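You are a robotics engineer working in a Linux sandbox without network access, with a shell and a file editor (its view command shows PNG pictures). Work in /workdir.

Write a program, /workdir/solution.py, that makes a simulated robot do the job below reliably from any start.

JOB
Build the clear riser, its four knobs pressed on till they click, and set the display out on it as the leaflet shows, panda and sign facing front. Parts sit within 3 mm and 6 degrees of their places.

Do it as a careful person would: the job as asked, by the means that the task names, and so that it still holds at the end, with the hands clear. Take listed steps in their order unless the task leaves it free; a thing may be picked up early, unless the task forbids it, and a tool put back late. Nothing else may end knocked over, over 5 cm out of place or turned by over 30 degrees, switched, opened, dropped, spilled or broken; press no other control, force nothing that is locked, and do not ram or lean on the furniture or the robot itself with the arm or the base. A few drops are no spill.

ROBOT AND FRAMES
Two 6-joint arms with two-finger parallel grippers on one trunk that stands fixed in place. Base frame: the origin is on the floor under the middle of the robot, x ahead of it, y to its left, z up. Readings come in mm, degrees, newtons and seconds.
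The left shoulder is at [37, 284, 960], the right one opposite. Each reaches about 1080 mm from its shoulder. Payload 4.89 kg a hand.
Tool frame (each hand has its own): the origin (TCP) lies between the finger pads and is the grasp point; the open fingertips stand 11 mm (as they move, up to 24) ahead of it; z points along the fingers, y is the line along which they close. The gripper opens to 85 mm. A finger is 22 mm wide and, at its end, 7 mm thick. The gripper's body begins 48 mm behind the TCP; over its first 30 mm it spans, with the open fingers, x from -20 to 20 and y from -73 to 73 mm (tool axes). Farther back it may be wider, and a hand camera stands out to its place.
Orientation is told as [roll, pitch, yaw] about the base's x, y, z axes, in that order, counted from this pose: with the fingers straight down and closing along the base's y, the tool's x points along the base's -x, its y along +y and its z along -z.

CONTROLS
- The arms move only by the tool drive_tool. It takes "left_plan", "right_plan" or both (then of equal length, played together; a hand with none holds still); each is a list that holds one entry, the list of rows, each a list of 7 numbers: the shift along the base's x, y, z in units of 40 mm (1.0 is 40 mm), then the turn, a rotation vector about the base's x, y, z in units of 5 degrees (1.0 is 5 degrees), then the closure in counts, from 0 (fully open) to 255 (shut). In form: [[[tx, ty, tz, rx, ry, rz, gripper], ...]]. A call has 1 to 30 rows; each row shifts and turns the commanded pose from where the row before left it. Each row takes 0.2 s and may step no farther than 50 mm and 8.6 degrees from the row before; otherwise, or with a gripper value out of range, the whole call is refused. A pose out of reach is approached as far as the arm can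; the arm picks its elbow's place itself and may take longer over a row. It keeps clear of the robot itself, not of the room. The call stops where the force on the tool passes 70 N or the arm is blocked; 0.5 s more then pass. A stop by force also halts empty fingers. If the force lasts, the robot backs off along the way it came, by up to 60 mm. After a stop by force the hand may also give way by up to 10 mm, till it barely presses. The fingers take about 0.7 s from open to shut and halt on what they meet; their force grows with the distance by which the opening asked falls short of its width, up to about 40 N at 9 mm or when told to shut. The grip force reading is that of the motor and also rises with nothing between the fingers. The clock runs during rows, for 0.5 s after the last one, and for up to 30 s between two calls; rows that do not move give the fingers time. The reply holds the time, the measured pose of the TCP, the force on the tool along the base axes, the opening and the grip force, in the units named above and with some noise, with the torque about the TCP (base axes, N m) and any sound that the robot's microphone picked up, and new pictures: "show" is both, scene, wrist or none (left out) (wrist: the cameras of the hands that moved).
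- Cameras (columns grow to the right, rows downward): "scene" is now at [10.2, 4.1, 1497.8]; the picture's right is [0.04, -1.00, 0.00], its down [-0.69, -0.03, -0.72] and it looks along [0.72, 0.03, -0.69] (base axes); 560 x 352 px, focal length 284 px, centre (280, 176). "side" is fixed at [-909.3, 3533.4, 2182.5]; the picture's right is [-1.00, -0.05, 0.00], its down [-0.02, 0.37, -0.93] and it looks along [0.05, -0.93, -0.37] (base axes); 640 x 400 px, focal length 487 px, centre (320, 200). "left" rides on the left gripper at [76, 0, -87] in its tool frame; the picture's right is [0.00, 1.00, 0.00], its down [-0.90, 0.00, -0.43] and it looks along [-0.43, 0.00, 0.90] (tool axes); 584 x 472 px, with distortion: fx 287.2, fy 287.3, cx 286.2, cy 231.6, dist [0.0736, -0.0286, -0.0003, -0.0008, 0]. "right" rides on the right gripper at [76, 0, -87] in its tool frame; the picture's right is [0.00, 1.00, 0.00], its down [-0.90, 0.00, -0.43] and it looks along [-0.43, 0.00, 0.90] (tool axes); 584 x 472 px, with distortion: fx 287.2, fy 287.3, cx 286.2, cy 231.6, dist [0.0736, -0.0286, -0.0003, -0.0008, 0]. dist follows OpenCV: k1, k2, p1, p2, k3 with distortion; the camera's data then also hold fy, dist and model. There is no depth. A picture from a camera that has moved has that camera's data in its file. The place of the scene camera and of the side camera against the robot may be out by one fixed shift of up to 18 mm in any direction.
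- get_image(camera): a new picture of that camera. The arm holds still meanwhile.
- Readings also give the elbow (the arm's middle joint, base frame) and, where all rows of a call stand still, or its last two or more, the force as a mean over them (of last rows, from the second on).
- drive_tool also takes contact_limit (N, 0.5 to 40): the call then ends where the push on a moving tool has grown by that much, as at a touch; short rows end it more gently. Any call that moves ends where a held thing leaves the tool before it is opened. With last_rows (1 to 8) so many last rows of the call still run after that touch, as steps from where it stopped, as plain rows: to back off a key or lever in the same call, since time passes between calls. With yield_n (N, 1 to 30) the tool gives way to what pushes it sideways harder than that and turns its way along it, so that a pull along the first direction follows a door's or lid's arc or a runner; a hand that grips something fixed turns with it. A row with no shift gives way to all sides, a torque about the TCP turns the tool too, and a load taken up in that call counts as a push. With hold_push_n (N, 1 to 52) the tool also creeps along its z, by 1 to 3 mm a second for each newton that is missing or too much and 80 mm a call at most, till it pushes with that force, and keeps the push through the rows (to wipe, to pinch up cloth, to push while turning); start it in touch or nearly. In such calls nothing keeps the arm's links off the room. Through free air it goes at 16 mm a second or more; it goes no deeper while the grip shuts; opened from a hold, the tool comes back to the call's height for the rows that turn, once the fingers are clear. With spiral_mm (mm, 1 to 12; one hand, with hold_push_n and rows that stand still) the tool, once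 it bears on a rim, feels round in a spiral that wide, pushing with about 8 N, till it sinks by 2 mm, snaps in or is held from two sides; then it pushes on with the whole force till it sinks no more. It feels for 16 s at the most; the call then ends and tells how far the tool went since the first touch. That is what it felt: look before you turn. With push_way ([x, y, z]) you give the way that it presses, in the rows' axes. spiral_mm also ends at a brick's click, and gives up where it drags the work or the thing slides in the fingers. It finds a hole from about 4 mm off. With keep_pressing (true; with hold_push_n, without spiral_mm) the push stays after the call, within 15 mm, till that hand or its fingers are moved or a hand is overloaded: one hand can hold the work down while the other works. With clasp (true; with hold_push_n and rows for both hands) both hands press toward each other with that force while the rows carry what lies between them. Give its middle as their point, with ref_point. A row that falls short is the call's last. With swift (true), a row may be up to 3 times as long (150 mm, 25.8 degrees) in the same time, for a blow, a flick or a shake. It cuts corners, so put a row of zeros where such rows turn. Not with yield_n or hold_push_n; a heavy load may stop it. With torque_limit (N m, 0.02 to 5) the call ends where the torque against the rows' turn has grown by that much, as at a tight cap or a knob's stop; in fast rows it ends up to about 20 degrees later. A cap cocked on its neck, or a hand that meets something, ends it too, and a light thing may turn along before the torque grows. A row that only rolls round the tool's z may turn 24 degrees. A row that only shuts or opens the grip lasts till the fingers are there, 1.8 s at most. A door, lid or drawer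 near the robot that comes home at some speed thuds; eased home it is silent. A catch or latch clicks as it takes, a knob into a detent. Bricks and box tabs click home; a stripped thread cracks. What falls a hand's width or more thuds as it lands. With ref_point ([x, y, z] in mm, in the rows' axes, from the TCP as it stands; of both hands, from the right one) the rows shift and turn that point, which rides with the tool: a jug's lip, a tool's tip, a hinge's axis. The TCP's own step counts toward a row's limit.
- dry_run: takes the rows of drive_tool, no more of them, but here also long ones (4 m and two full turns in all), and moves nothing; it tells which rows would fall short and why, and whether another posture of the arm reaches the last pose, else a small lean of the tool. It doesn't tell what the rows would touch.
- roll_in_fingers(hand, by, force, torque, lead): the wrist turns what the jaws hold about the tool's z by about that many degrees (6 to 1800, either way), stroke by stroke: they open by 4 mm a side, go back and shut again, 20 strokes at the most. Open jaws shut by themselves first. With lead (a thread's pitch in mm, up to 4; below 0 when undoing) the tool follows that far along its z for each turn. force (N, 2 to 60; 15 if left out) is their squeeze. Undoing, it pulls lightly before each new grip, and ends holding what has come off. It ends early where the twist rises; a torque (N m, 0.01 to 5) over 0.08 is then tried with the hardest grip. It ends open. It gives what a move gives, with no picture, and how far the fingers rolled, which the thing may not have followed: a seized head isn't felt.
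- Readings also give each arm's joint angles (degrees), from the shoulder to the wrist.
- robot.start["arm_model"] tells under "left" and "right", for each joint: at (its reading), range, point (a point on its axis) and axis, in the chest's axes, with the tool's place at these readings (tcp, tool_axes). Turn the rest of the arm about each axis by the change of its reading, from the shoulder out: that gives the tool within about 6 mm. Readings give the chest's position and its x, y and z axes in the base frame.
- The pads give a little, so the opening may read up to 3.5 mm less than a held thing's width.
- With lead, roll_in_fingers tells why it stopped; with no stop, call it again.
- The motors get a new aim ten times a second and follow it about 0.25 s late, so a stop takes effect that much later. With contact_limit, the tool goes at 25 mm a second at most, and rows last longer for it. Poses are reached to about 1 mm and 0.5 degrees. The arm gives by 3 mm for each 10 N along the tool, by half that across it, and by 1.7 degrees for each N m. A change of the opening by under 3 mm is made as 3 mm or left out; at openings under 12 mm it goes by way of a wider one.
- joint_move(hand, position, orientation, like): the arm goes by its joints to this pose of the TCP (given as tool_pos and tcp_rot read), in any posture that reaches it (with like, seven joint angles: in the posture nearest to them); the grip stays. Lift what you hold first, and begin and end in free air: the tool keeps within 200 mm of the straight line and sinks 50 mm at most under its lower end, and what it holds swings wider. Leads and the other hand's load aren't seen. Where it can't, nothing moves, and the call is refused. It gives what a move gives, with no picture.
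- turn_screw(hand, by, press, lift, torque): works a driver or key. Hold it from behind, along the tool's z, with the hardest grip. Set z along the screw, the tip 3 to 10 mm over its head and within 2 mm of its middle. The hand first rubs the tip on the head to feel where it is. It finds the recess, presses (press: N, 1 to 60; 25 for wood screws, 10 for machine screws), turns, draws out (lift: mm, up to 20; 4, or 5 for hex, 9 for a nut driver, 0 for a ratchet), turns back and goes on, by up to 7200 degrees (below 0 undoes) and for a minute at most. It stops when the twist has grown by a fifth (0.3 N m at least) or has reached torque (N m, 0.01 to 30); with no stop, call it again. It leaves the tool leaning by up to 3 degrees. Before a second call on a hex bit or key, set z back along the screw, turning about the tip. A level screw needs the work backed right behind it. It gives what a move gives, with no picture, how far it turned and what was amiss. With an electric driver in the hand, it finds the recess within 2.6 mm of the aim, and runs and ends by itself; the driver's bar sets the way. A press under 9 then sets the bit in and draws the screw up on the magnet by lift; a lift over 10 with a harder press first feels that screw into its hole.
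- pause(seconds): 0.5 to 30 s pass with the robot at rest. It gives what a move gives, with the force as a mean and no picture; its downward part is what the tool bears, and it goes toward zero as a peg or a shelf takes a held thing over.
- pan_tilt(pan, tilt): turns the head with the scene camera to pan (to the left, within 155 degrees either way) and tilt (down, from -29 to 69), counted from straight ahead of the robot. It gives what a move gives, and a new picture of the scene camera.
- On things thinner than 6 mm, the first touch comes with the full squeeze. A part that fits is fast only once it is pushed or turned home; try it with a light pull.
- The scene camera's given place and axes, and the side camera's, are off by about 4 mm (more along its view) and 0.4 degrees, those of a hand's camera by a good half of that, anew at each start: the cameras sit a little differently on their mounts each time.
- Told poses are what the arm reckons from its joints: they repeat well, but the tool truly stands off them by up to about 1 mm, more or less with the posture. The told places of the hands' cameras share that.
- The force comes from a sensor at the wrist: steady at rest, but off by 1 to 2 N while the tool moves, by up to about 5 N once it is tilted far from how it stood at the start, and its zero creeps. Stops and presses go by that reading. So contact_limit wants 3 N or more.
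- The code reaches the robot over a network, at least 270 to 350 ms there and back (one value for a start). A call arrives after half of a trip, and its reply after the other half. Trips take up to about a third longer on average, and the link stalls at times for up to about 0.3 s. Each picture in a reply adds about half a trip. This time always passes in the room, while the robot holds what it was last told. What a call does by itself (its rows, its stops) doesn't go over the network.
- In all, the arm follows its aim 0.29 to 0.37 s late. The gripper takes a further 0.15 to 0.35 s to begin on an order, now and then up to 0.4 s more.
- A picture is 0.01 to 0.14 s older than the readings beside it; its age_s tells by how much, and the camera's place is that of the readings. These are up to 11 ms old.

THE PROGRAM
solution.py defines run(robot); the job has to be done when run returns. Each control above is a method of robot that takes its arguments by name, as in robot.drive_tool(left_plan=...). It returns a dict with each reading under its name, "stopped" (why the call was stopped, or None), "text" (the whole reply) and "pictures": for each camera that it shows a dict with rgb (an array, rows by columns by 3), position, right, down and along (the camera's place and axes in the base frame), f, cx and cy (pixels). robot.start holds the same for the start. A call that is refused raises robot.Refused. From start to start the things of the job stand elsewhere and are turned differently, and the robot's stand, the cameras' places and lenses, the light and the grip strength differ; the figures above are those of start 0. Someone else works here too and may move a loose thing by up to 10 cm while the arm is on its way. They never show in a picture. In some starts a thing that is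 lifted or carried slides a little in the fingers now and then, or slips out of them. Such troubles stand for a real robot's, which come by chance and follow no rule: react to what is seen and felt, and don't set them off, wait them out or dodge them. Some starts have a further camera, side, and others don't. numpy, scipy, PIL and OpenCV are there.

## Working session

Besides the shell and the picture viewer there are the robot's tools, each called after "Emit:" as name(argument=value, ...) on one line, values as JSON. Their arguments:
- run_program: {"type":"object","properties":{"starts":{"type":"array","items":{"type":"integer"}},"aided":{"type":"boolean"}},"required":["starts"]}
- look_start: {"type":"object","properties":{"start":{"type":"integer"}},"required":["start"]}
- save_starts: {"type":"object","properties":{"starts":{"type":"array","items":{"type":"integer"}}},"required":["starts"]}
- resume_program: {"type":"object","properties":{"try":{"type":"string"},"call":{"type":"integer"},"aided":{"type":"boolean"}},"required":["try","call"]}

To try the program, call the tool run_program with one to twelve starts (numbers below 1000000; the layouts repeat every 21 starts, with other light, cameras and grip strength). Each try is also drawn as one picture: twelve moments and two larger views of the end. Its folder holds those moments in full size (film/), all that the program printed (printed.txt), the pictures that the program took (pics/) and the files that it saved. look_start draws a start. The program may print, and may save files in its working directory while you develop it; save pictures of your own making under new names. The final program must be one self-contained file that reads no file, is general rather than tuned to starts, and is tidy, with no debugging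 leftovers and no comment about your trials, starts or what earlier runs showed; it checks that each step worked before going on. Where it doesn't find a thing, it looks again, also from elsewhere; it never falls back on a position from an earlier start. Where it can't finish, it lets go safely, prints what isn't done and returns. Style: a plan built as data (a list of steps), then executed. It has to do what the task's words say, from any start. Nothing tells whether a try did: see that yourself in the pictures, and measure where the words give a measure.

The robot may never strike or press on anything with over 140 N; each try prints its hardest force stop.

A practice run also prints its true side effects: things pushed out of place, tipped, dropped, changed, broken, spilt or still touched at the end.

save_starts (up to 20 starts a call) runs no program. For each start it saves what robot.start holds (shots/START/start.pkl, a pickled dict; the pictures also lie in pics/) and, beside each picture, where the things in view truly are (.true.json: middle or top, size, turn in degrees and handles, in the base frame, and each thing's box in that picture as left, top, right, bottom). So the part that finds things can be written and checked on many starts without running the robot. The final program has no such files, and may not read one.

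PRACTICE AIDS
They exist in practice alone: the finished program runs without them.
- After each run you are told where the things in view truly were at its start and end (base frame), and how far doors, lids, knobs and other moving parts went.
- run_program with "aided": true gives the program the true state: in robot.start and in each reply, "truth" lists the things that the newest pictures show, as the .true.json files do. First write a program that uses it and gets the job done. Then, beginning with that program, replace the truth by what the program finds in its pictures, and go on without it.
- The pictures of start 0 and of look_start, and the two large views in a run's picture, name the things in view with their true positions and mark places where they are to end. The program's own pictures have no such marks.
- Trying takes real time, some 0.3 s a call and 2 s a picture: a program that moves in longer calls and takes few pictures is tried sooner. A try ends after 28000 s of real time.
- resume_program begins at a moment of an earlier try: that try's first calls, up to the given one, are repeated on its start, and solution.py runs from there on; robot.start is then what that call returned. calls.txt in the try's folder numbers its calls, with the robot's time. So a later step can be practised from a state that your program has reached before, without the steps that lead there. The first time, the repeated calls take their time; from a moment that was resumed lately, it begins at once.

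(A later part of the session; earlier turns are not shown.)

```bash
cd /workdir && cat src/g_job.py
```

```text
# ------------------------------------------------------------------------------------- the job

OVERVIEW = {1: [(620, 480, 0), (830, 420, -8), (700, 150, -3)],
            -1: [(720, -450, -3), (830, -200, -8), (620, -80, 0)]}
# Where along the deck the camera looks, from how far, and the tool's yaw and pitch.
CALIBRATION = [(110, 260, -70, 0), (110, 185, -40, 8), (-80, 185, -40, -8), (-80, 260, 20, 0),
               (-80, 185, 70, 8), (110, 185, 70, -8), (110, 260, 130, 0), (20, 200, 140, -12)]
HIGH = TABLE + 170                              # the fingers pass over any loose thing from here
PEGS = ["post", *[f"{colour} tin" for colour in SOCKETS]]     # these can stick in their holes
# Aims at a hole and then, in two rings, around it.
FEELERS = [radius * about(Z, angle)[:3, 0] for radius, count in ((0, 1), (1.4, 6), (2.7, 12))
           for angle in np.arange(count) * 360 / count]


class Failure(Exception):
    """The job cannot go on."""


class Job:
    """The robot's skills, and what it knows."""

    def __init__(self, robot):
        self.hands = {1: Hand(robot, "left", 1), -1: Hand(robot, "right", -1)}
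        self.scene, self.first_views = Scene(), []
        self.placed, self.clicked = {}, set()

    # ---- moving about

    def travel(self, hand, goal, gap=25):
        """Bring the hand, with what it holds, over the goal and clear of everything."""
        body = np.vstack([gripper_skin(round(opening)) for opening in (hand.opening, hand.asked)])
        if hand.held:
            load = thing_skin(hand.held.shape)
            body = np.vstack([body, np.c_[apply(inverse(hand.grasp), load[:, :3]), load[:, 3]]])
        carried = self.scene.riders(hand.held) if hand.held else []
        relief = Relief([thing for thing in self.scene.things if thing not in carried])
        path = relief.route(hand.side, hand.tool, goal, body, gap)
        hand.go(path[:2] + path[3::2] + path[-1:], 20 if hand.held else 49)

    def park(self, hand):
        rest = tool_pose((630, 520 * hand.side, 1060), (0, 0, 0))
        if length(place_of(hand.tool) - place_of(rest)) > 10:
            self.travel(hand, rest)

    def use(self, side):
        """The hand of this side, once the other one is out of its way."""
        self.park(self.hands[-side])
        return self.hands[side]

    def view_from(self, hand, pose):
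        self.travel(hand, pose)
        return hand.look()

    def overview(self, side):
        hand = self.use(side)
        return [self.view_from(hand, tool_pose((x, y, 1080), (0, pitch, 0)))
                for x, y, pitch in OVERVIEW[side]]

    def look_around(self, point, distance, pitch, yaws):
        """Views of a point from several sides."""
        busy = [side for side, hand in self.hands.items() if hand.held]
        hand = self.use(busy[0] if busy else 1 if point[1] > 0 else -1)
        if not busy:
            hand.asked = OPEN
        return [self.view_from(hand, vantage(point, distance, (0, pitch, yaw))) for yaw in yaws]

    # ---- finding things

    def survey(self):
        views = self.first_views = []
        for side, hand in self.hands.items():
            views += self.overview(side)
            hand.lens.grey = balance(views[-3:])
        self.scene.sides = ConvexHull(table_outline(views)).equations
        self.scene.things = [Thing(kind, frame(), lost=True) for kind in INVENTORY]
        for thing in self.scene.things:
            thing.lost = not self.scene.discover(thing, views)

    def list_parts(self):
        """Add the posts, which stand in their rack, and the sign, which stands in its holder."""
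        rack, holder = self.scene.one("rack"), self.scene.one("sign in holder")
        front = 0 if holder.pose[0, 1] > 0 else 180
        self.scene.things += [Thing("sign", holder.pose @ level(0, 0, 6, front), holder, 12)]
        self.scene.things += [Thing("post", rack.pose @ level(x, y, 5), rack, 13)
                              for x, y in RACK_HOLES]

    def lookouts(self, last):
        """Ever more views in which to search, each with how far from the last place to do so."""
        if self.scene.inland(last) > -50:
            yield self.look_around(last, 330, -5, (-60, 0, 60)), 220
        yield self.overview(1) + self.overview(-1), np.inf
        for y, x in product((-420, -140, 140, 420), (700, 950)):
            yield self.look_around(np.array([x, y, TABLE]), 330, -10, (-100, 100)), np.inf

    def search(self, thing):
        """Look for a lost thing: on the seats that it may still be on, around where it was,
        and then all over the table."""
        before, last, mistaken = thing.pose, thing.centre * (1, 1, 0) + TABLE * Z, []
        for hand in self.hands.values():
            if hand.tool[2, 3] < HIGH:
                self.travel(hand, raised(hand.tool, HIGH - hand.tool[2, 3]))
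        for seat in thing.seats:
            near = length(place_of(seat.pose)[:2] - last[:2]) < 100
            if near and (seat.rim or thing.kind not in PORTABLE or thing.kind in FLOORS):
                seat.receive(thing)
                if self.inspect(thing):
                    return
        for views, within in self.lookouts(last):
            for _ in range(3):
                if not self.scene.discover(thing, views, thing.shape.rests, last, within, mistaken):
                    break
                mistaken.append(thing.centre)
                if self.examine(thing):
                    thing.turn_toward(before)
                    return
        raise Failure(f"the {thing.kind} is nowhere to be seen")

    def inspect(self, thing):
        """Whether close views show the thing on its seat, or aslant in the mouth of it."""
        views = self.look_around(thing.centre, 190 + thing.shape.radius / 2, -15, (-50, 50))
        if thing.on:
            self.see(thing.on, *views)
        if not self.sits(thing, views) and thing.kind in PEGS:
            thing.lost = not self.scene.stuck(thing, views)
        return not thing.lost

    def examine(self, thing):
        """Whether close views from all round show the thing; they tell how it rests."""
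        thing.lost = False
        stance = (170, 0) if thing.kind == "post" else (min(130 + 2 * thing.shape.radius, 330), -18)
        views = self.look_around(thing.centre, *stance, (-120, -40, 40, 120))
        thing.lost = not self.scene.identify(thing, views)
        return not thing.lost

    def sits(self, thing, views):
        """Whether the views show the thing on the seat that it was given."""
        seat = thing.pose
        thing.lost = not self.scene.confirm(thing, views)
        if thing.rim and thing.kind != "deck":
            thing.pose = seat
        return not thing.lost

    def see(self, thing, *views):
        """Update the pose of a thing that should be in the views."""
        if not self.scene.confirm(thing, views):
            thing.lose()
            raise Setback(f"the {thing.kind} is not where it was")

    def glance(self, hand, thing):
        """Update the pose of what is under the hand, from higher up if too little of it shows."""
        here, view = hand.tool, hand.look()
        if not [self.scene.confirm(body, [view]) for body in thing.stack][-1]:
            view = self.view_from(hand, raised(here, 110))
            self.see(thing.stack[-1], view)
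            self.travel(hand, here, 16)
        return view

    def look_about(self, point):
        """Check that the things on the table around a point still stand where they did."""
        views = self.look_around(point, 330, -5, (-60, 0, 60))
        for thing in self.scene.without():
            near = not (thing.on or thing.measured) and length(thing.centre - point) < 170
            if near and not self.scene.confirm(thing, views):
                thing.lose()

    def look_at_ends(self, thing, hand):
        ends = apply(thing.pose, [(-110, 20, 20), (110, 20, 20)])
        return [self.view_from(hand, vantage(end, 270, (0, -5, 0))) for end in ends]

    def measure(self, side=1):
        """Fix the pose of the plinth, along with all that is set in it."""
        plinth = self.scene.one("plinth")
        views = self.look_at_ends(self.scene.one("deck") if self.scene.one("deck").on else plinth,
                                  self.use(side))
        self.see(plinth, *views)
        plinth.measured = True
        return views

    def calibrate(self, side):
        deck, hand = self.scene.one("deck"), self.use(side)
        middle = deck.centre * (1, 1, 0) + TABLE * Z
        poses = [vantage(middle + side * along * Y, far, (0, pitch, -side * yaw))
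                 for along, far, yaw, pitch in CALIBRATION]
        views = [self.view_from(hand, pose) for pose in poses]
        self.scene.sharpen(deck, views, (12, 8, 5))
        if calibrate(deck, views, self.scene.without(deck)) < 1000:
            hand.lens.error = np.zeros(7)
            deck.lose()
            raise Setback("the pictures of the deck disagree")

    def review(self):
        """Go over the first pictures again, now that the cameras are known better."""
        for view in self.first_views:
            view.correct()
        for thing in self.scene.without(self.scene.one("deck")):
            if thing.on is None:
                self.scene.confirm(thing, self.first_views)

    # ---- taking, carrying and setting down

    def plan(self, thing, goal, start=None):
        """The best move of a thing to the goal, from where it is or from another pose."""
        others = self.scene.without(*self.scene.riders(thing))
        if start is not None:
            thing = Thing(thing.kind, start)
        before = Relief(others if thing.kind == "plinth" else others + self.scene.riders(thing))
        return choose_move(thing, goal, before, Relief(others), handles(thing.kind, thing.rest))

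    def take(self, thing, move):
        hand = self.use(move.side)
        hand.asked, planned = move.opening, thing.pose
        self.travel(hand, planned @ move.grasp)
        seen = thing.stack[-1]
        if seen.kind != "post":             # a lying post hardly shows from here
            self.glance(hand, thing)
        if not close(thing.pose, planned, 12):
            raise Setback(f"the {thing.kind} has moved")
        grip = thing.pose @ move.grasp
        thing.misses += 1
        if hand.lower(grip, limit=6) > 2.5:
            self.look_about(thing.centre)
            thing.lose()
            raise Setback(f"the fingers met something above the {thing.kind}")
        hand.move_fingers(move.handle.width - move.handle.squeeze)
        if abs(hand.opening - move.handle.width) > min(move.handle.squeeze - 1.3, 3.5):
            hand.move_fingers(move.opening)
            self.travel(hand, hand.tool)
            thing.lose()
            raise Setback(f"the fingers did not close on the {thing.kind} as they should")
        miss = inverse(grip) @ hand.tool
        hand.grasp = move.grasp @ frame(place_of(miss) * (1, 0, 1))
        hand.held, hand.handle, hand.tries = thing, move.handle, 0
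        if seen.kind == "sign in holder":
            seen.kind = "holder"
        thing.seats = [thing.seat]
        thing.attach(None)
        thing.rim, thing.measured, thing.misses = 0, False, 0
        return hand

    def release(self, hand):
        hand.held, width = None, hand.opening
        hand.move_fingers(width + hand.handle.gap)
        if hand.opening < width + 2.5:
            hand.move_fingers(width + hand.handle.gap + 4)
        self.travel(hand, hand.tool)

    def insert(self, hand, goal, rim):
        """Lower the held thing into its hole or onto its peg, feeling round for it if need be."""
        def height():
            return hand.tool[2, 3] - (goal @ hand.grasp)[2, 3]

        def sink(offset):
            hand.lower(frame(offset) @ goal @ hand.grasp, rim + 8)
            if height() > 3 and hand.press(8) < 5 and height() > 1:     # it is on its way in
                hand.lower(raised(hand.tool, -height()), rim)
            return height() < 3

        if sink(FEELERS[0]):
            return
        # It has missed, or it has slid down in the fingers: a touch beside the seat tells which.
        hand.rise(rim + 6)
        beside = frame(6 * hand.tool[:3, 1] + rim * Z) @ goal
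        slid = max(hand.lower(beside @ hand.grasp, 45), 0)
        hand.grasp = raised(hand.grasp, slid)
        for offset in FEELERS:
            hand.rise(max(rim - height(), 0) + 5)
            if sink(offset):
                return
        raise Setback(f"the {hand.held.kind} does not go down into its place")

    def set_down(self, hand, seat):
        """Bring the held thing to the seat, let go of it there and look at it."""
        thing = self.use(hand.side).held
        if seat.rim or not close(thing.pose, seat.pose, 8):     # else it is only slid into place
            self.travel(hand, seat.pose @ hand.grasp, np.clip(hand.slack() + 5, 18, 52))
            if thing.kind == "deck":
                best_fit(thing, raised(thing.pose, [0, -6, -12, -18]), [hand.look()], [])
                hand.grasp = inverse(thing.pose) @ hand.tool
            elif seat.base:
                self.glance(hand, seat.base)
        hand.clicked = False
        if seat.rim:
            self.insert(hand, seat.pose, seat.rim)
        else:
            hand.lower(raised(seat.pose @ hand.grasp, hand.handle.hover), 10)
        if hand.clicked:
            self.clicked.add(thing)
        seat.receive(thing)
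        self.release(hand)
        if not self.check(hand, thing):
            raise Setback(f"the {thing.kind} is not where it was put")

    def check(self, hand, thing):
        """Whether a thing that the hand has just let go of is where it should be."""
        if thing.on is None:
            return self.examine(thing)
        if thing.kind == "deck":
            seat, views = thing.seat, self.look_at_ends(thing, hand)
            thing.lost = not best_fit(thing, raised(thing.pose, [0, 6, 12]), views, [])
            if seat.holds(thing):
                seat.receive(thing)
        elif thing.kind == "sign":
            view = self.view_from(hand, vantage(thing.centre, 190, (0, -20, 0)))
            if self.sits(thing, [view]):
                read_sign(thing, view)
        else:
            self.sits(thing, [self.glance(hand, thing.on)])
        return not thing.lost

    def deliver(self, hand):
        """Set the held thing down: on its goal or, after two tries, back where it came from;
        failing that too, on whatever is under it."""
        thing, choice = hand.held, hand.tries // 2
        hand.tries += 1
        if choice < len(thing.seats):
            self.set_down(hand, thing.seats[choice])
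            return
        height = apply(thing.pose, thing.shape.points)[:, 2].min() - TABLE
        hand.lower(raised(hand.tool, -height))
        self.release(hand)
        thing.lost = True

    def carry(self, thing, move, seat):
        hand = self.take(thing, move)
        thing.seats.insert(0, Seat(seat.base, seat.place @ move.spin, seat.rim))
        self.deliver(hand)

    def transfer(self, thing, seat):
        """Move the thing to the seat if that can be done at once, else to a spot on the way.
        A thing that has fallen over is first stood up, if it can stand."""
        fallen = thing.rest != "upright" and thing.shape.rests[0] == "upright"
        if thing.kind == "sign" and thing.pose[2, 1] > 0.5:     # face down, it goes in backwards
            seat = Seat(seat.base, seat.place @ about(Z, 180), seat.rim)
        move = None if fallen else self.plan(thing, seat.pose)
        if move and thing.kind == "deck":
            self.measure(move.side)
        if move:
            self.carry(thing, move, seat)
        elif not self.relay(thing, None if fallen else seat.pose):
            self.clear_around(thing)

    def relay(self, thing, goal=None, reserved=()):
        """Carry the thing to a free spot on the table, if there is one from which it can get to
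        the goal or, without one, onto its feet. Tells whether there was."""
        near = thing.centre if goal is None else place_of(goal)
        spots = list(islice(self.scene.free_spots(thing, near, reserved), 10))
        rests = [rest for rest in thing.shape.rests if rest in ("upright", *LYING)]
        for rest, spot, yaw in product(rests[:1] if thing.rest == "upright" else rests,
                                       spots, (-90, 0, 90, 180)):
            seat = Seat(None, level(*spot, yaw) @ thing.shape.resting(rest))
            move = self.plan(thing, seat.pose)
            goals = level(*spot, [-90, 0, 90, 180]) if goal is None else [goal]
            if move and any(self.plan(thing, onward, seat.pose) for onward in goals):
                self.carry(thing, move, seat)
                return True
        return False

    # ---- making room

    def clear(self, blockers, room):
        """Carry one of the blockers out of the room that a thing needs; tells whether it could."""
        return any(self.relay(blocker, reserved=room) for blocker in blockers)

    def clear_around(self, thing):
        """Make room for the fingers: move the nearest loose thing, or else draw this one clear."""
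        gaps = {other: length(other.centre - thing.centre) - other.shape.radius - thing.shape.radius
                for other in self.scene.without(thing) if other.loose}
        near = [other for other in sorted(gaps, key=gaps.get) if gaps[other] < 45]
        around = level(*grid((-50, 50), (-50, 50), 0)) @ thing.pose
        if self.clear(near, [Thing(thing.kind, pose) for pose in around]):
            return
        way = self.scene.way_out(thing)
        if way is None:
            raise Failure(f"there is no way to get at the {thing.kind}")
        self.draw(thing, 18 * way)
        self.examine(thing)

    def draw(self, thing, shift):
        hand = self.touch(thing)
        hand.drag(shift)
        thing.pose = frame(shift) @ thing.pose
        self.travel(hand, hand.tool)

    def touch(self, thing):
        """Set the shut fingertips of a hand on top of the thing."""
        relief = Relief(self.scene.without(thing))
        move = choose_move(thing, thing.pose, relief, relief, [top_of(thing.kind, thing.rest)])
        if move is None:
            raise Failure(f"there is no way to reach the {thing.kind}")
        hand = self.use(move.side)
        hand.asked, hand.clicked = 0, False
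        self.travel(hand, thing.pose @ move.grasp)
        if thing.rim:
            self.glance(hand, thing.on)
        if abs(hand.lower(raised(thing.pose @ move.grasp, -8), 16) - 8) > (4 if thing.rim else 7.5):
            thing.lose()
            raise Setback(f"the fingertips do not bear on the {thing.kind}")
        return hand

    def slide(self, thing, goals, costs):
        """Drag the thing over the table to the cheapest goal, or clear one thing from its way."""
        share = np.linspace(0, 1, 25)
        index, bulge_x, bulge_y = grid(range(len(goals)), (0, -40, 40), (0, -50, 50, -100, 100))
        places = np.linspace(place_of(thing.pose), place_of(goals[index]), 25, axis=1)
        places += np.c_[bulge_x, bulge_y, 0 * index][:, None] * np.sin(np.pi * share)[:, None]
        yaws = yaw_of(thing.pose) + np.outer(wrap(yaw_of(goals[index]) - yaw_of(thing.pose)), share)
        paths = frame(places) @ about(Z, yaws)
        others, blocked = self.scene.in_the_way(thing, paths[:, 2:], 7)
        movable = np.array([other.loose for other in others])
        cost = costs[index] + np.hypot(bulge_x, bulge_y) / 60 + blocked @ np.where(movable, 3, 100)
        cost += 0.7 * self.scene.in_the_way(thing, paths[:, -1:], 25)[1].sum(1)
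        best = cost.argmin()
        path, blockers = paths[best], list(compress(others, blocked[best] & movable))
        if blocked[best].any():
            room = [Thing(thing.kind, pose) for pose in path[::3]]
            if (blocked[best] & ~movable).any() or not self.clear(blockers, room):
                raise Failure(f"there is no room to slide the {thing.kind}")
            return
        move = self.plan(thing, path[-1])
        if move is None:
            raise Failure(f"there is no way to take the {thing.kind}")
        hand = self.take(thing, move)
        thing.seats = []
        drift = place_of(thing.pose) - place_of(path[0])
        hand.go(frame(np.outer(1 - share, drift))[1:] @ path[1:] @ hand.grasp, 12)
        self.release(hand)
        thing.pose = level(*thing.pose[:2, 3], TABLE, yaw_of(thing.pose))
        self.see(thing, self.view_from(hand, raised(hand.tool, 70)))

    # ---- the steps; those that return False have done a part of their work and are called again

    def park_deck(self):
        deck = self.scene.one("deck")
        yaw = -90 if deck.pose[0, 1] > 0 else 90
        spare = self.scene.inland(place_of(deck.pose) * X) - (30 if yaw < 0 else 42)
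        if abs(spare) < 6 and abs(yaw_of(deck.pose) - yaw) < 2.5:
            return True
        sideways = np.arange(-60, 61, 20)
        self.slide(deck, level(deck.pose[0, 3] - spare, deck.pose[1, 3] + sideways, TABLE, yaw),
                   abs(sideways) / 40)
        return False

    def draw_plinth(self):
        plinth, deck = self.scene.one("plinth"), self.scene.one("deck")
        x = deck.pose[0, 3] + (182 if deck.pose[0, 1] > 0 else 165)
        ys = np.arange(-60, 141, 10)
        self.slide(plinth, level(x, ys, TABLE, -90), ((ys - 55) / 55) ** 2)
        return bool(abs(plinth.pose[0, 3] - x) < 10 and abs(yaw_of(plinth.pose) + 90) < 5)

    def look_ahead(self, steps):
        """Bring forward any part that those set up before it would keep the hands from."""
        standing = [self.scene.one(kind) for kind in ("plinth", "rack", "leaflet")]
        now = Relief(standing)
        for kind, base, place, _ in (step.details for step in steps):
            then = Relief(standing)
            for thing in self.scene.all(kind):
                if thing.loose and grasp_cost(thing, then) > grasp_cost(thing, now) + 12:
                    if not self.relay(thing, reserved=[thing, *standing]):
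                        self.clear_around(thing)
                    return False
            under = next(thing for thing in standing if thing.kind == base)
            standing.append(Thing(kind, under.pose @ level(*place)))
        return True

    def put(self, kind, base, place, rim):
        seat = Seat(self.scene.one(base), level(*place), rim)
        taken = [thing for key, thing in self.placed.items() if key != (kind, place)]
        thing = min((thing for thing in self.scene.all(kind) if thing not in taken),
                    key=lambda thing: length(thing.centre - place_of(seat.pose)))
        if seat.holds(thing):
            self.placed[kind, place], thing.measured = thing, True
            return True
        miss = place_of(seat.pose) - place_of(thing.pose)
        if thing.on is seat.base and thing.rest == "upright" and kind == "truffle":
            thing.misses += 1           # the dish leaves no room to take hold of it again
            self.draw(thing, miss)
            self.inspect(thing)
        else:
            self.transfer(thing, seat)
        return False

    def press_knob(self, kind, base, place, rim):
        if not self.put(kind, base, place, rim):
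            return False
        knob = self.placed[kind, place]
        if knob in self.clicked:
            return True
        hand = self.touch(knob)
        for force in (20, 35, 50):
            reached = hand.press(force, 2)
            if hand.clicked:
                break
        self.travel(hand, hand.tool)
        if not hand.clicked and reached < 46:
            raise Setback("the knob has not clicked")
        return True

    def check_posts(self, steps):
        """Look at the posts again, for a jolt may unseat one, and put right any that need it."""
        if not all(self.inspect(post) for post in self.scene.all("post")):
            raise Setback("a post has left its hole")
        return all(step.action(self, *step.details) for step in steps)

    def look_over(self, steps):
        """Look at everything on the deck again, and go through these steps once more."""
        views = self.measure(1 if self.hands[1].tool[1, 3] < 400 else -1)
        for thing in self.scene.riders(self.scene.one("deck"))[1:]:
            self.see(thing, *views)
        return all(step.action(self, *step.details) for step in steps)

    def finish(self):
        for hand in self.hands.values():
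            self.park(hand)

    # ---- keeping at it

    def recover(self):
        """Find again what is lost, and set down what is still held."""
        for thing in self.scene.things:
            if thing.lost:
                self.search(thing)
        for hand in self.hands.values():
            if hand.held:
                self.deliver(hand)

    def attempt(self, step):
        for _ in range(20):
            try:
                self.recover()
                if step.action(self, *step.details) is not False:
                    return
            except Setback as setback:
                print(f"{step.title}: {setback}; trying again")
        raise Failure("too many attempts")

    def give_up(self):
        """Put back what is held and move the hands clear."""
        for hand in self.hands.values():
            hand.tries = max(hand.tries, 2)
            while hand.held and hand.tries < 8:
                with suppress(Setback):
                    self.deliver(hand)
        with suppress(Setback):
            self.finish()


@dataclass(frozen=True)
class Step:
    title: str
    action: object
    details: tuple = ()


def put(title, kind, base, at, height, rim=0):
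    return Step(title, Job.put, (kind, base, (*at, height), rim))


POST_FOOT = 7
LOOSE_KNOB = POST_FOOT + SHOULDER + DECK_TOP + 1.4
POSTS = [put(f"stand post {n} in the plinth", "post", "plinth", at, POST_FOOT, rim=13)
         for n, at in enumerate(POST_HOLES, 1)]
FRONT_ROW = [
    put("stand the sign in its slot", "sign", "plinth", SLOT, PLINTH_TOP, rim=12),
    *[put(f"set the {colour} tin in its socket", f"{colour} tin", "plinth", at, 6, rim=14)
      for colour, at in SOCKETS.items()],
]
DECK = put("lay the deck on the posts", "deck", "plinth", (0, 35.5), POST_FOOT + SHOULDER, rim=15)
KNOBS = [put(f"set knob {n} on its post", "knob", "plinth", at, LOOSE_KNOB, rim=8.5)
         for n, at in enumerate(POST_HOLES, 1)]
DISPLAY = [
    *[put(f"set the {kind} on its mark", kind, "deck", MARKS[kind], DECK_TOP)
      for kind in ("green tub", "red tub", "dish", "panda")],
    *[put(f"lay truffle {n} in the dish", "truffle", "dish", (0, y), DISH_FLOOR)
      for n, y in enumerate((0, 29, -29), 1)],
]
PLAN = [
    Step("find the parts", Job.survey),
    Step("count the posts and the sign", Job.list_parts),
    Step("calibrate the right camera", Job.calibrate, (-1,)),
    Step("calibrate the left camera", Job.calibrate, (1,)),
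    Step("place the parts more exactly", Job.review),
    Step("slide the deck to the table's edge", Job.park_deck),
    Step("draw the plinth within reach", Job.draw_plinth),
    Step("bring forward what the riser would shut off", Job.look_ahead,
         (POSTS + FRONT_ROW + [DECK] + KNOBS + DISPLAY,)),
    Step("measure the plinth", Job.measure),
    *POSTS,
    *FRONT_ROW,
    Step("check that the posts stand straight", Job.check_posts, (POSTS,)),
    DECK,
    *KNOBS,
    *[Step(f"press knob {n} till it clicks", Job.press_knob, step.details)
      for n, step in enumerate(KNOBS, 1)],
    Step("measure the riser", Job.measure),
    *DISPLAY,
    Step("look the display over", Job.look_over, (DISPLAY,)),
    Step("move the hands clear", Job.finish),
]


def run(robot):
    job = Job(robot)
    for index, step in enumerate(PLAN):
        try:
            job.attempt(step)
        except Failure as failure:
            job.give_up()
            print(f"Stopped: {failure}. Not done:", "; ".join(step.title for step in PLAN[index:]))
            return
    print("The riser is built and the display is set out.")
```

```bash
cd /workdir && cat src/e_hands.py src/f_scene.py; cat t60.py
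```

```text
# --------------------------------------------------------------------------------------- hands

class Hand:
    """One arm with its gripper and its camera."""

    def __init__(self, robot, name, side):
        self.robot, self.name, self.side = robot, name, side
        self.lens, self.asked, self.clicked = Lens(), OPEN, False
        self.held, self.grasp, self.handle, self.tries = None, None, None, 0
        self.note(robot.start)

    def note(self, reply):
        self.tool = tool_pose(reply[f"{self.name}_tool_pos"], reply[f"{self.name}_tcp_rot"])
        self.opening = reply[f"{self.name}_grip_width"]
        self.force = np.array(reply[f"{self.name}_contact_force"])
        self.clicked |= "snap" in reply["text"] or "click" in reply["text"]
        if self.held:
            self.held.pose = self.tool @ inverse(self.grasp)

    def play(self, rows, **options):
        """Play rows of six numbers; returns why the robot stopped short, or None."""
        counts = int(np.clip(round((OPEN - self.asked) / 0.335), 0, 255))
        for first in range(0, len(rows), 30):
            plan = [[[*map(float, row), counts] for row in rows[first:first + 30]]]
            reply = self.robot.drive_tool(**{f"{self.name}_plan": plan}, **options)
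            self.note(reply)
            empty = self.opening < self.asked + 1.3 or "left the tool" in (reply["stopped"] or "")
            if self.held and empty:
                thing, self.held = self.held, None
                thing.lost = True
                raise Setback(f"the {thing.kind} slipped out of the fingers")
            if reply["stopped"]:
                return reply["stopped"]
        return None

    def rows(self, poses, strides):
        """The rows that lead through the poses, each leg in strides of at most so many mm."""
        rows, last = [], self.tool
        for pose, stride in zip(poses, np.broadcast_to(strides, len(poses))):
            shift = place_of(pose) - place_of(last)
            turn = Rotation.from_matrix(pose[:3, :3] @ last[:3, :3].T).as_rotvec(degrees=True)
            count = int(np.ceil(max(length(shift) / stride, length(turn) / min(8, stride), 1)))
            rows += [np.r_[shift / 40, turn / 5] / count] * count
            last = pose
        return rows

    def go(self, poses, stride=30):
        """Move through free air."""
        stopped = self.play(self.rows(poses, stride) + [np.zeros(6)])
        if stopped or length(place_of(self.tool) - place_of(poses[-1])) > 12:
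            raise Setback(f"the {self.name} arm did not get through ({stopped or 'it fell short'})")

    def lower(self, goal, gently=0, limit=4):
        """Go down to the goal, the last `gently` mm slowly, or till the tool meets something.
        Returns how far above the goal it then stands."""
        height = self.tool[2, 3] - goal[2, 3]
        self.go([within_reach(self.side, raised(goal, height))])
        beyond = 2 if self.held and not self.handle.hover else 0
        legs = [raised(goal, min(height, gently)), raised(goal, -beyond)]
        self.play(self.rows(legs, (5, 1.5)), contact_limit=limit)
        return self.tool[2, 3] - goal[2, 3]

    def slack(self):
        """How far the held thing could slide down before it left the fingers."""
        tips = apply(self.tool, [fingertip(self.opening) * Z])
        return apply(self.held.pose, self.held.shape.points)[:, 2].max() - tips[0, 2]

    def rise(self, height):
        self.go([raised(self.tool, height)])

    def press(self, force, seconds=1.0):
        """Push straight down with this force, then ease off. Returns the force that was reached."""
        self.play([np.zeros(6)] * round(seconds / 0.2), hold_push_n=force, push_way=[0, 0, -1])
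        reached = self.force[2]
        for _ in range(3):
            if self.force[2] > 5:
                self.rise(0.25 * (self.force[2] - 2))
        return reached

    def drag(self, shift):
        """Draw what is under the fingertips along with a light press; it lags a little."""
        rows = self.rows([frame(shift * (1 + 0.7 / length(shift))) @ self.tool], 1.5)
        self.play(rows + [np.zeros(6)] * 2, hold_push_n=5, push_way=[0, 0, -1])

    def move_fingers(self, opening):
        self.asked = float(np.clip(opening, 0, OPEN))
        self.play([np.zeros(6)] * 4)

    def look(self):
        picture = self.robot.get_image(camera=self.name)["pictures"][self.name]
        return View(picture, self.lens, self.tool, self.opening)


def vantage(point, distance, angles):
    """The tool pose at these angles from which the hand's camera looks at the point."""
    return tool_pose(point, angles) @ frame(np.array([0.43, 0, -0.9]) * distance - (76, 0, -87))

# ----------------------------------------------------------------------------- what stands where

INVENTORY = ["plinth", "rack", "leaflet", "red tub", "green tub", "yellow tin", "orange tin",
             "blue tin", "sign in holder", "panda", "dish", *["truffle"] * 3, *["knob"] * 4, "deck"]
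FLOORS = {"plinth": PLINTH_TOP, "rack": RACK_TOP, "deck": DECK_TOP, "dish": DISH_FLOOR}


class Scene:
    """What is known of the table and the things on it."""

    def __init__(self):
        self.sides, self.things = None, []

    def all(self, kind):
        return [thing for thing in self.things if thing.kind == kind]

    def one(self, kind):
        return self.all(kind)[0]

    def riders(self, base):
        """The thing itself and, after it, everything that stands on it."""
        return [base] + [thing for thing in self.things
                         if thing is not base and thing.rides_on(base)]

    def without(self, *things):
        return [thing for thing in self.things if thing not in things and not thing.lost]

    def inland(self, points):
        """How far the points lie inside the table's edges."""
        return -(points[..., :2] @ self.sides[:, :2].T + self.sides[:, 2]).max(-1)

    def sharpen(self, thing, views, reaches=(5, 3, 2, 2)):
        """Refine the pose of a resting thing by its edges, and by those of the parts set in it."""
        group = [rider for rider in self.riders(thing) if rider is thing or rider.rim]
        turn = 10 if thing.shows_yaw and not (thing.measured and len(views) == 1) else 0
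        return refine(group, views, self.without(*group), [4, 4, 0, 0, 0, turn], reaches)

    def confirm(self, thing, views):
        """Whether the views show the thing about where it should be; if so, update its pose."""
        matcher = Matcher(thing, views, self.without(thing), thing.rest)
        expected, fits = thing.pose, []
        starts = [expected]
        if not thing.measured:
            spot = matcher.climb(expected @ inverse(matcher.rest), 3, 4 * thing.shows_yaw)
            starts.append(spot @ matcher.rest)
        for thing.pose in starts:
            fits.append((*self.sharpen(thing, views), thing.pose))
        count, share, pose = max(fits, key=lambda fit: fit[0])
        likeness = matcher.likeness(pose @ inverse(matcher.rest))
        there = count >= 10 and (share > 0.5 or share > 0.3 and (likeness > 0.55 or count > 100))
        if thing.measured and len(views) == 1:
            # One picture only touches up a measured pose: the more it shows, the more it counts.
            shift = place_of(pose) - place_of(expected)
            there = there and (length(shift) < 2.5 or count > 150)
            pose = frame(shift * count / (count + 60)) @ expected
        thing.pose = pose if there else expected
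        return there

    def ground(self, thing, step):
        """A grid of the spots on which the thing could lie, and what is under each."""
        spots = table_grid(step)
        under = np.full(spots.shape[:2], None)
        for base in self.without(*self.riders(thing)):
            if base.kind in FLOORS and base.shape.radius > thing.shape.radius:
                top = base.pose[2, 3] + FLOORS[base.kind]
                local = apply(inverse(base.pose), spots)
                over = (abs(local[..., :2]) < base.shape.points.max(0)[:2]).all(-1)
                over &= spots[..., 2] < top
                spots[over, 2], under[over] = top, base
        return spots, under

    def matches(self, thing, views, rests, near, within, skip=()):
        """For each way of resting, the seat that suits the thing's colours best: within a
        distance of a point, but not around the points to skip. The likeliest comes first."""
        step = 5 if thing.kind in ("deck", "post") else min(max(thing.shape.radius / 5, 4), 16)
        spots, under = self.ground(thing, step)
        allowed = (self.inland(spots) > 8) & (length(spots[..., :2] - near[:2]) < within)
        for point in skip:
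            allowed &= length(spots[..., :2] - point[:2]) > (45 if thing.kind == "post" else 15)
        found = []
        for rest in rests:
            matcher = Matcher(thing, views, self.without(*self.riders(thing)), rest)
            spot = matcher.search(spots, allowed, step)
            if spot is None or self.inland(place_of(spot)) < 0:
                continue
            base, pose = under.flat[length(spots - place_of(spot)).argmin()], spot @ matcher.rest
            seat = Seat(base, inverse(base.pose) @ pose if base else pose)
            if matcher.likeness(spot, 0.1) >= 0.42:
                found.append((matcher.score(spot), seat))
        return [seat for _, seat in sorted(found, key=lambda entry: -entry[0])]

    def discover(self, thing, views, rests=("upright",), near=Z, within=np.inf, skip=()):
        """Search the views for the thing; tells whether it was found."""
        seats = self.matches(thing, views, rests, near, within, skip)
        if seats:
            seats[0].receive(thing)
            self.sharpen(thing, views)
        if seats and thing.kind == "leaflet":       # its drawings make the colours a rough guide
            starts = thing.pose @ level(*grid(0, (-15, 0, 15), 0, range(-12, 13, 6)))
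            best_fit(thing, starts, views, self.without(thing), 0.3, (15, 15, 0, 0, 0, 10))
        return bool(seats)

    def identify(self, thing, views):
        """Settle how a thing rests: of all the ways that its colours allow, it is the one whose
        outlines meet the most edges in close views. Tells whether they meet enough."""
        def turns(vectors):
            return frame(thing.centre) @ turned(vectors) @ frame(-thing.centre) @ thing.pose

        def rate(weight):
            counts, shares = np.transpose([self.recount(thing, view) for view in views])
            merit = counts @ shares
            fits.append((weight * merit, merit / max(counts.sum(), 1), thing.seat))

        if thing.kind == "post":
            return read_post(thing, views, [other for other in self.without(thing)
                                            if other.kind != "leaflet"])
        fits, radius = [], thing.shape.radius
        for seat in self.matches(thing, views, thing.shape.rests, thing.centre, radius + 10):
            seat.receive(thing)
            matcher = Matcher(thing, views, self.without(thing), thing.rest)
            yaws = np.arange(0, 360, (30 if radius < 20 else 180) if thing.lies else 360)
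            for thing.pose in turns(np.outer(yaws, Z)):
                if radius < 20:     # its outline is much the same any way up, so its colour counts
                    spot = matcher.climb(thing.pose @ inverse(matcher.rest), 3, 0)
                    thing.pose = spot @ matcher.rest
                    self.sharpen(thing, views, (5, 3, 2))
                    rate(matcher.coverage(thing.pose @ inverse(matcher.rest)) ** 6)
                else:
                    self.sharpen(thing, views, (8, 5, 3))
                    rate(1)
        if not fits:
            return False
        _, share, seat = max(fits, key=lambda fit: fit[0])
        seat.receive(thing)
        if thing.kind in PORTABLE and radius > 30 and (thing.lies or share < 0.5):
            # One side of it may be propped up on something.
            tilted = turns(12 * about(Z, np.arange(0, 360, 45))[:, :3, 0])
            best_fit(thing, raised(tilted, radius / 6), views, self.without(thing))
            rate(0.85)
        _, share, seat = max(fits, key=lambda fit: fit[0])
        seat.receive(thing)
        if thing.kind == "sign":
            read_sign(thing, views[0])
        return share > (0.4 if thing.lies else 0.45)

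    def stuck(self, thing, views):
        """Whether the views show the thing aslant in the mouth of its hole; updates its pose."""
        seat = thing.pose
        tilt, azimuth = grid(range(8, 25, 4), range(0, 360, 15))
        starts = raised(seat, thing.rim - 4) @ turned(tilt[:, None] * about(Z, azimuth)[:, :3, 0])
        fitted = best_fit(thing, starts, views, self.without(thing), 0.6)
        return fitted and length(place_of(thing.pose) - place_of(seat)) < thing.rim + 5

    def recount(self, thing, view):
        """How many outline points of the thing meet edges, and what share, after a small shift."""
        pose, group = thing.pose, self.riders(thing)
        result = refine(group, [view], self.without(*group), [1.5, 1.5, 0, 0, 0, 0], (4, 2))
        thing.pose = pose
        return result

    def free_spots(self, thing, near, reserved=()):
        """Well spread spots on the table with room for the thing, the nearest first."""
        spots = table_grid(10).reshape(-1, 3)
        room = Relief(self.without(thing) + list(reserved)).room(spots) - thing.shape.radius
        tools = frame(spots + 70 * Z) @ DOWN
        reached = np.maximum(posture(1, tools)[0], posture(-1, tools)[0]) > 15
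        cost = length(spots[:, :2] - near[:2]) - 4 * room.clip(max=60)
        cost[(room < 16) | (self.inland(spots) < 55) | ~reached] = np.inf
        while np.isfinite(cost).any():
            spot = spots[cost.argmin()]
            yield spot
            cost[length(spots - spot) < 70] = np.inf

    def way_out(self, thing):
        """The direction in which the thing soonest gets to where it can be taken; or None."""
        relief, ways = Relief(self.without(thing)), []
        body = apply(thing.pose, thing_skin(thing.shape)[:, :3])
        for way, far in product(about(Z, np.arange(0, 360, 20))[:, :3, 0], (15, 40, 80)):
            path = body + np.linspace(5, far, 6)[:, None, None] * way
            blocked = np.mean(relief.room(path, body[:, 2].min() + 3) == 0)
            there = Thing(thing.kind, frame(far * way) @ thing.pose)
            rolls = thing.lies * abs(np.cross(way, thing.pose[:3, 2])[2])
            if blocked < 0.04 and self.inland(there.centre) > 30:
                cost = grasp_cost(there, relief) + far / 5 + 300 * blocked + 30 * rolls
                ways.append((cost, way))
        cost, way = min(ways, key=lambda entry: entry[0], default=(np.inf, None))
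        return way if np.isfinite(cost) else None

    def in_the_way(self, thing, paths, margin):
        """For each path of a sliding thing, which of the other things it comes too near."""
        others = self.without(*self.riders(thing))
        limit = thing.shape.points.max(0)[:2] + margin
        hits = []
        for other in others:
            points = apply(other.pose, thing_skin(other.shape)[:, :3])
            points = points[points[:, 2] < TABLE + 70] * (1, 1, 0)
            edge = trace(points[ConvexHull(points[:, :2]).vertices], 12)
            hits.append((abs(apply(inverse(paths), edge)[..., :2]) < limit).all(-1).any((-1, -2)))
        return others, np.transpose(hits)
from tv import *
import collections
E=collections.defaultdict(list)
for d in sorted(sum([glob.glob(f'runs/{r}_start*') for r in sys.argv[1:]],[])):
    try: T=pickle.load(open(d+'/endtruth.pkl','rb'))
    except Exception: continue
    get=lambda n:[o for o in T if n in o['name'] and 'block' not in o['name'] and 'rest' not in o['name']]
    pl=get('plinth')[0]; P=level(*pl['centre'][:2],0,pl['yaw']); loc=lambda o:apply(inverse(P),[o['centre']])[0]
    want=[('post',(*a,803)) for a in POST_HOLES]
    pairs=[(np.array(w[:2]),min(get(n),key=lambda o:length(loc(o)-w))['centre'][:2]) for n,w in want if get(n)]
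    pairs=[(a,b) for a,b in pairs if length(apply(P,[(*a,0)])[0,:2]-b)<5]
    if len(pairs)<4: continue
    f=least_squares(lambda v:np.concatenate([apply(P@level(v[0],v[1],0,v[2]),[(*a,0)])[0,:2]-b for a,b in pairs]),np.zeros(3)).x; P=P@level(f[0],f[1],0,f[2])
    m=lambda k:(MARKS[k][0],MARKS[k][1]+35.5); row={}
    for nm,n,w in [('plinth','plinth',(0,0,756)),('deck','deck',(0,35.5,860)),('gtub','tub',(*m('green tub'),894)),('rtub','tub',(*m('red tub'),894)),('panda','panda',(*m('panda'),890)),('dish','dish',(*m('dish'),860)),('sign','sign',(*SLOT,790))]+[(f'tr{y}','truffle',(m('dish')[0],m('dish')[1]+y,863.8)) for y in (0,29,-29)]+[(k,'tin',(*a,776.8)) for k,a in SOCKETS.items()]+[(f'post{i}','post',(*a,803)) for i,a in enumerate(POST_HOLES)]:
        if get(n):
            e=loc(min(get(n),key=lambda o:length(loc(o)-w)))-w
            if length(e)<6: row[nm]=e[:2]; E[nm].append(e[:2])
    for k in ('gtub','rtub','panda','dish'):
        if k in row and 'deck' in row: E[k+'-deck'].append(row[k]-row['deck'])
for k,v in E.items(): v=np.array(v); print('%-11s n %d mean'%(k,len(v)),v.mean(0).round(2).tolist(),'sd',v.std(0).round(2).tolist(),'max %.1f'%length(v).max())
```

```bash
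cd /workdir && ls runs | tail -40; cat dev.py | head -80
```

```text
033_start110
033_start111
033_start112
033_start113
033_start114
033_start115
033_start116
033_start117
033_start118
033_start119
033_start120
034_start112
035_start1
035_start2
035_start3
035_start4
036_start4
037_start5
037_start6
037_start7
037_start8
037_start9
038_start6
039_start59
040_start86
041_start86
042_start121
042_start122
042_start123
042_start124
042_start126
042_start127
042_start128
042_start129
042_start130
042_start131
042_start132
042_start133
043_start129
044_start129


# ======================= development hook (not part of the final program)
import pickle as _pk, time as _time, traceback as _tb, builtins as _bi, os as _os
np.set_printoptions(precision=1, suppress=True, linewidth=220)
_LOG = open('log.txt', 'w'); _S = dict(n=0, t=0, pic=0, job=None, truth=[], hist=[])
def _log(*a): _bi.print('%6.1f' % _S['t'], *a, file=_LOG, flush=True)
def print(*a): _log('PRINT', *a); _S['hist'].append(' '.join(map(str, a))[:110])
_NAMES = {'sign in holder': 'sign', 'holder': 'rest', 'rack': 'block'}
def _err(thing):
    c = [o for o in _S['truth'] if _NAMES.get(thing.kind, thing.kind).split()[-1] in o['name']]
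    if thing.kind != 'rack': c = [o for o in c if 'block' not in o['name'] and ('rest' not in o['name']) == (thing.kind != 'holder')]
    if not c: return 'no truth'
    m = apply(thing.pose, [thing.shape.middle if thing.kind != 'sign in holder' else (0, 0, 36)])[0]
    o = min(c, key=lambda o: length(o['centre'] - m)); r = thing.shape.repeat
    return 'err %s yaw %.1f tilt %.1f/%s' % (m - o['centre'], ((yaw_of(thing.pose) - o['yaw'] + r / 2) % r - r / 2) * (r > 15), tilt_of(thing.pose), o.get('tilt'))
class _Spy:
    def __init__(s, r): s.r = r; s.start = r.start
    def __getattr__(s, name):
        def call(**kw):
            _S['n'] += 1
            if _S['n'] > _S.get('budget', 1100): raise RuntimeError('call budget')
            rep = getattr(s.r, name)(**kw)
            _S['t'] = rep.get('t', _S['t'])
            if name == 'get_image': _S['truth'] = rep.get('truth') or []
            elif name == 'drive_tool':
                h = 'left' if 'left_plan' in kw else 'right'; rows = np.array(kw[h + '_plan'][0])
                extra = [l for l in rep['text'].split('\n') if not l.startswith(('t:', 'left', 'right', 'chest', 'head'))]
                _log('  #%d' % _S['n'], h[0], len(rows), 'd', rows[:, :3].sum(0) * 40, 'g', int(rows[0, 6]), {k: v for k, v in kw.items() if 'plan' not in k and k != 'push_way'} or '',
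                     '->', rep[h + '_tool_pos'], 'F', rep[h + '_contact_force'], 'w', rep[h + '_grip_width'], rep[h + '_grasp_force'], ' | '.join(extra).replace('the force on the tool changed by as much as was asked; the commanded pose now lies on the row\'s line, as far along as the tool got', 'TOUCH').replace(' (left hand)', '').replace(' (right hand)', '')[:300])
            return rep
        return call
def _wrap(cls, name, after=None, before=None):
    f = getattr(cls, name)
    def g(*a, **k):
        t0 = _time.process_time()
        if before: before(*a, **k)
        r = f(*a, **k)
        if after: after(r, _time.process_time() - t0, *a, **k)
        return r
    setattr(cls, name, g)
def _state():
    j = _S['job']
    return [(t.kind, t.pose, j.scene.things.index(t.on) if t.on else None, t.rest, t.lost, (t.rim, t.measured, [(_ix(s.base), s.place, s.rim) for s in t.seats])) for t in j.scene.things]
def _ix(t): return _S['job'].scene.things.index(t) if t else None
def _looked(v, dt, hand):
    import sys
    _S['pic'] += 1; j = _S['job']; fr = sys._getframe(2); tag = fr.f_code.co_name
    while tag in ('view_from', 'look_around', 'glance') or '<' in tag: fr = fr.f_back; tag = fr.f_code.co_name
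    name = 'p%03d_%s_%s' % (_S['pic'], tag, hand.name[0]); _log('  look', name, ('held ' + _err(hand.held)) if hand.held else '')
    p = dict(v.picture); p['rgb'] = cv2.imencode('.png', p['rgb'])[1]
    _pk.dump(dict(picture=p, tool=hand.tool, opening=hand.opening, error=hand.lens.error, grey=hand.lens.grey, truth=_S['truth'], things=_state(), step=_S.get('step'), call=_S['n'],
                  sides=j.scene.sides if j.scene else None, held=j.scene.things.index(hand.held) if hand.held else None, grasp=hand.grasp, asked=hand.asked,
                  lenses={h.name[0]: (h.lens.error, h.lens.grey) for h in j.hands.values()}, placed={k: j.scene.things.index(t) for k, t in j.placed.items()},
                  handle=hand.handle and vars(hand.handle), clicked=[_ix(t) for t in j.clicked]), open(name + '.pkl', 'wb'))
_wrap(Hand, 'look', _looked)
_wrap(Matcher, 'likeness', lambda r, dt, m, *a: _S.update(like=r))
_wrap(Scene, 'sharpen', lambda r, dt, *a: _S.setdefault('fits', []).append(r))
_wrap(Scene, 'confirm', lambda r, dt, s, t, v: _log('  confirm', t.kind, r, 'n %d share %.2f like %.2f' % (*max(_S['fits'], key=lambda f: f[0]), _S.get('like', 0)), place_of(t.pose), '%.1f' % yaw_of(t.pose), _err(t)), lambda *a: _S.update(fits=[]))
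_wrap(Scene, 'identify', lambda r, dt, s, t, *a: _log('  identify', t.kind, r, t.rest, place_of(t.pose), '%.1f' % yaw_of(t.pose), _err(t), '%.1fs' % dt))
_wrap(Scene, 'discover', lambda r, dt, s, t, *a, **k: _log('  discover', t.kind, r, t.rest, 'like %.2f' % _S.get('like', 0), place_of(t.pose), '%.1f' % yaw_of(t.pose), _err(t) if len(a) > 1 else '', '%.1fs' % dt))
_refine = refine
def refine(things, views, others, spread, *a):
    p0 = things[0].pose; r = _refine(things, views, others, spread, *a)
    if spread[2]: _log('  refine', things[0].kind, 'n %d share %.2f' % r, 'change', place_of(things[0].pose) - place_of(p0), Rotation.from_matrix(things[0].pose[:3, :3] @ p0[:3, :3].T).as_rotvec(degrees=True), _err(things[0]))
    return r
def _planned(m, dt, j, t, goal, start=None):
    f = lambda T: 'lean %.0f roll %.0f spare %.0f' % (tilt_of(T @ DOWN), posture(m.side, T)[1], posture(m.side, T)[0])
    m and start is None and _log("  plan", t.kind, t.rest, place_of(t.pose), '->', place_of(goal), '%s c%.1f w%.0f o%.0f | %s | %s' % ('LR'[m.side < 0], m.cost, m.handle.width, m.opening, f(t.pose @ m.grasp), f(goal @ m.spin @ m.grasp)) if m else None, '%.1fs' % dt)
_wrap(Job, 'plan', _planned)
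_wrap(Job, 'attempt', None, lambda j, s: (_S.update(job=j, step=s.title), _log('STEP', s.title, 'call', _S['n'])))
_calibrate = calibrate
def calibrate(*a):
    r = _calibrate(*a); _log('  calibrated %d' % r, np.round(a[1][0].lens.error, 2).tolist(), place_of(a[0].pose), '%.2f' % yaw_of(a[0].pose)); return r
_run = run
def run(robot):
    try: _run(_Spy(robot))
    except Exception: _log(_tb.format_exc()); _bi.print(_tb.format_exc()[-160:])
    _log('END cpu %.0f' % _time.process_time(), 'calls', _S['n'], 'pics', _S['pic'])
    _pk.dump(_state(), open('end.pkl', 'wb')); _bi.print(len(_S['hist']) - 1, 'setbacks;', _S['hist'][-1:])
```

```bash
cd /workdir && python t60.py 029 033; cat grade.py 2>/dev/null | head -60; ls *.py | tr '\n' ' '
```

```text
plinth      n 20 mean [0.03, 0.28] sd [0.46, 0.25] max 1.1
deck        n 20 mean [-0.09, -0.61] sd [0.5, 0.46] max 1.6
gtub        n 20 mean [0.14, 0.43] sd [0.68, 0.73] max 2.0
rtub        n 20 mean [0.15, 0.16] sd [0.96, 0.93] max 2.1
panda       n 18 mean [0.44, 0.4] sd [0.69, 0.58] max 1.7
dish        n 20 mean [0.0, 0.03] sd [0.76, 0.58] max 1.8
tr0         n 18 mean [-0.43, 0.12] sd [0.83, 0.85] max 2.2
tr29        n 18 mean [-0.5, 0.46] sd [0.93, 0.51] max 2.6
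tr-29       n 18 mean [-0.52, 0.56] sd [0.73, 0.66] max 2.7
yellow      n 20 mean [0.25, 0.75] sd [0.54, 0.71] max 2.0
orange      n 20 mean [0.6, 0.87] sd [0.67, 0.44] max 2.5
blue        n 20 mean [0.4, 0.65] sd [0.61, 0.56] max 2.1
post0       n 20 mean [0.16, -0.04] sd [0.37, 0.23] max 1.0
post1       n 20 mean [-0.22, -0.13] sd [0.31, 0.3] max 1.0
post2       n 20 mean [0.15, 0.06] sd [0.31, 0.22] max 0.7
post3       n 20 mean [-0.08, 0.11] sd [0.33, 0.33] max 0.8
gtub-deck   n 20 mean [0.23, 1.05] sd [0.69, 0.62] max 2.2
rtub-deck   n 20 mean [0.24, 0.78] sd [1.09, 0.98] max 3.5
panda-deck  n 18 mean [0.56, 1.01] sd [0.57, 0.79] max 2.7
dish-deck   n 20 mean [0.09, 0.65] sd [0.71, 0.62] max 2.2
sign        n 1 mean [0.78, -0.52] sd [0.0, 0.0] max 0.9
ba.py ba2.py base.py dev.py drop.py droppost.py dump.py e1.py e2.py ed.py ex.py f2.py f3.py f4.py fit.py fr.py kin.py lg.py m1.py m2.py m3.py meas.py mock.py mont.py off.py ortho.py r1.py r2.py r3.py r4.py rs.py sh.py shp.py solution.py t1.py t10.py t11.py t12.py t13.py t14.py t15.py t16.py t17.py t18.py t19.py t2.py t20.py t21.py t22.py t23.py t24.py t25.py t26.py t27.py t28.py t29.py t3.py t30.py t31.py t32.py t33.py t34.py t35.py t36.py t37.py t38.py t39.py t4.py t40.py t41.py t42.py t43.py t44.py t45.py t46.py t47.py t48.py t49.py t5.py t50.py t51.py t52.py t53.py t54.py t55.py t56.py t57.py t58.py t59.py t6.py t60.py t61.py t62.py t63.py t64.py t65.py t7.py t8.py t9.py tumb.py tv.py x1.py x10.py x11.py x12.py x13.py x2.py x3.py x4.py x5.py x6.py x7.py x8.py x9.py 
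```

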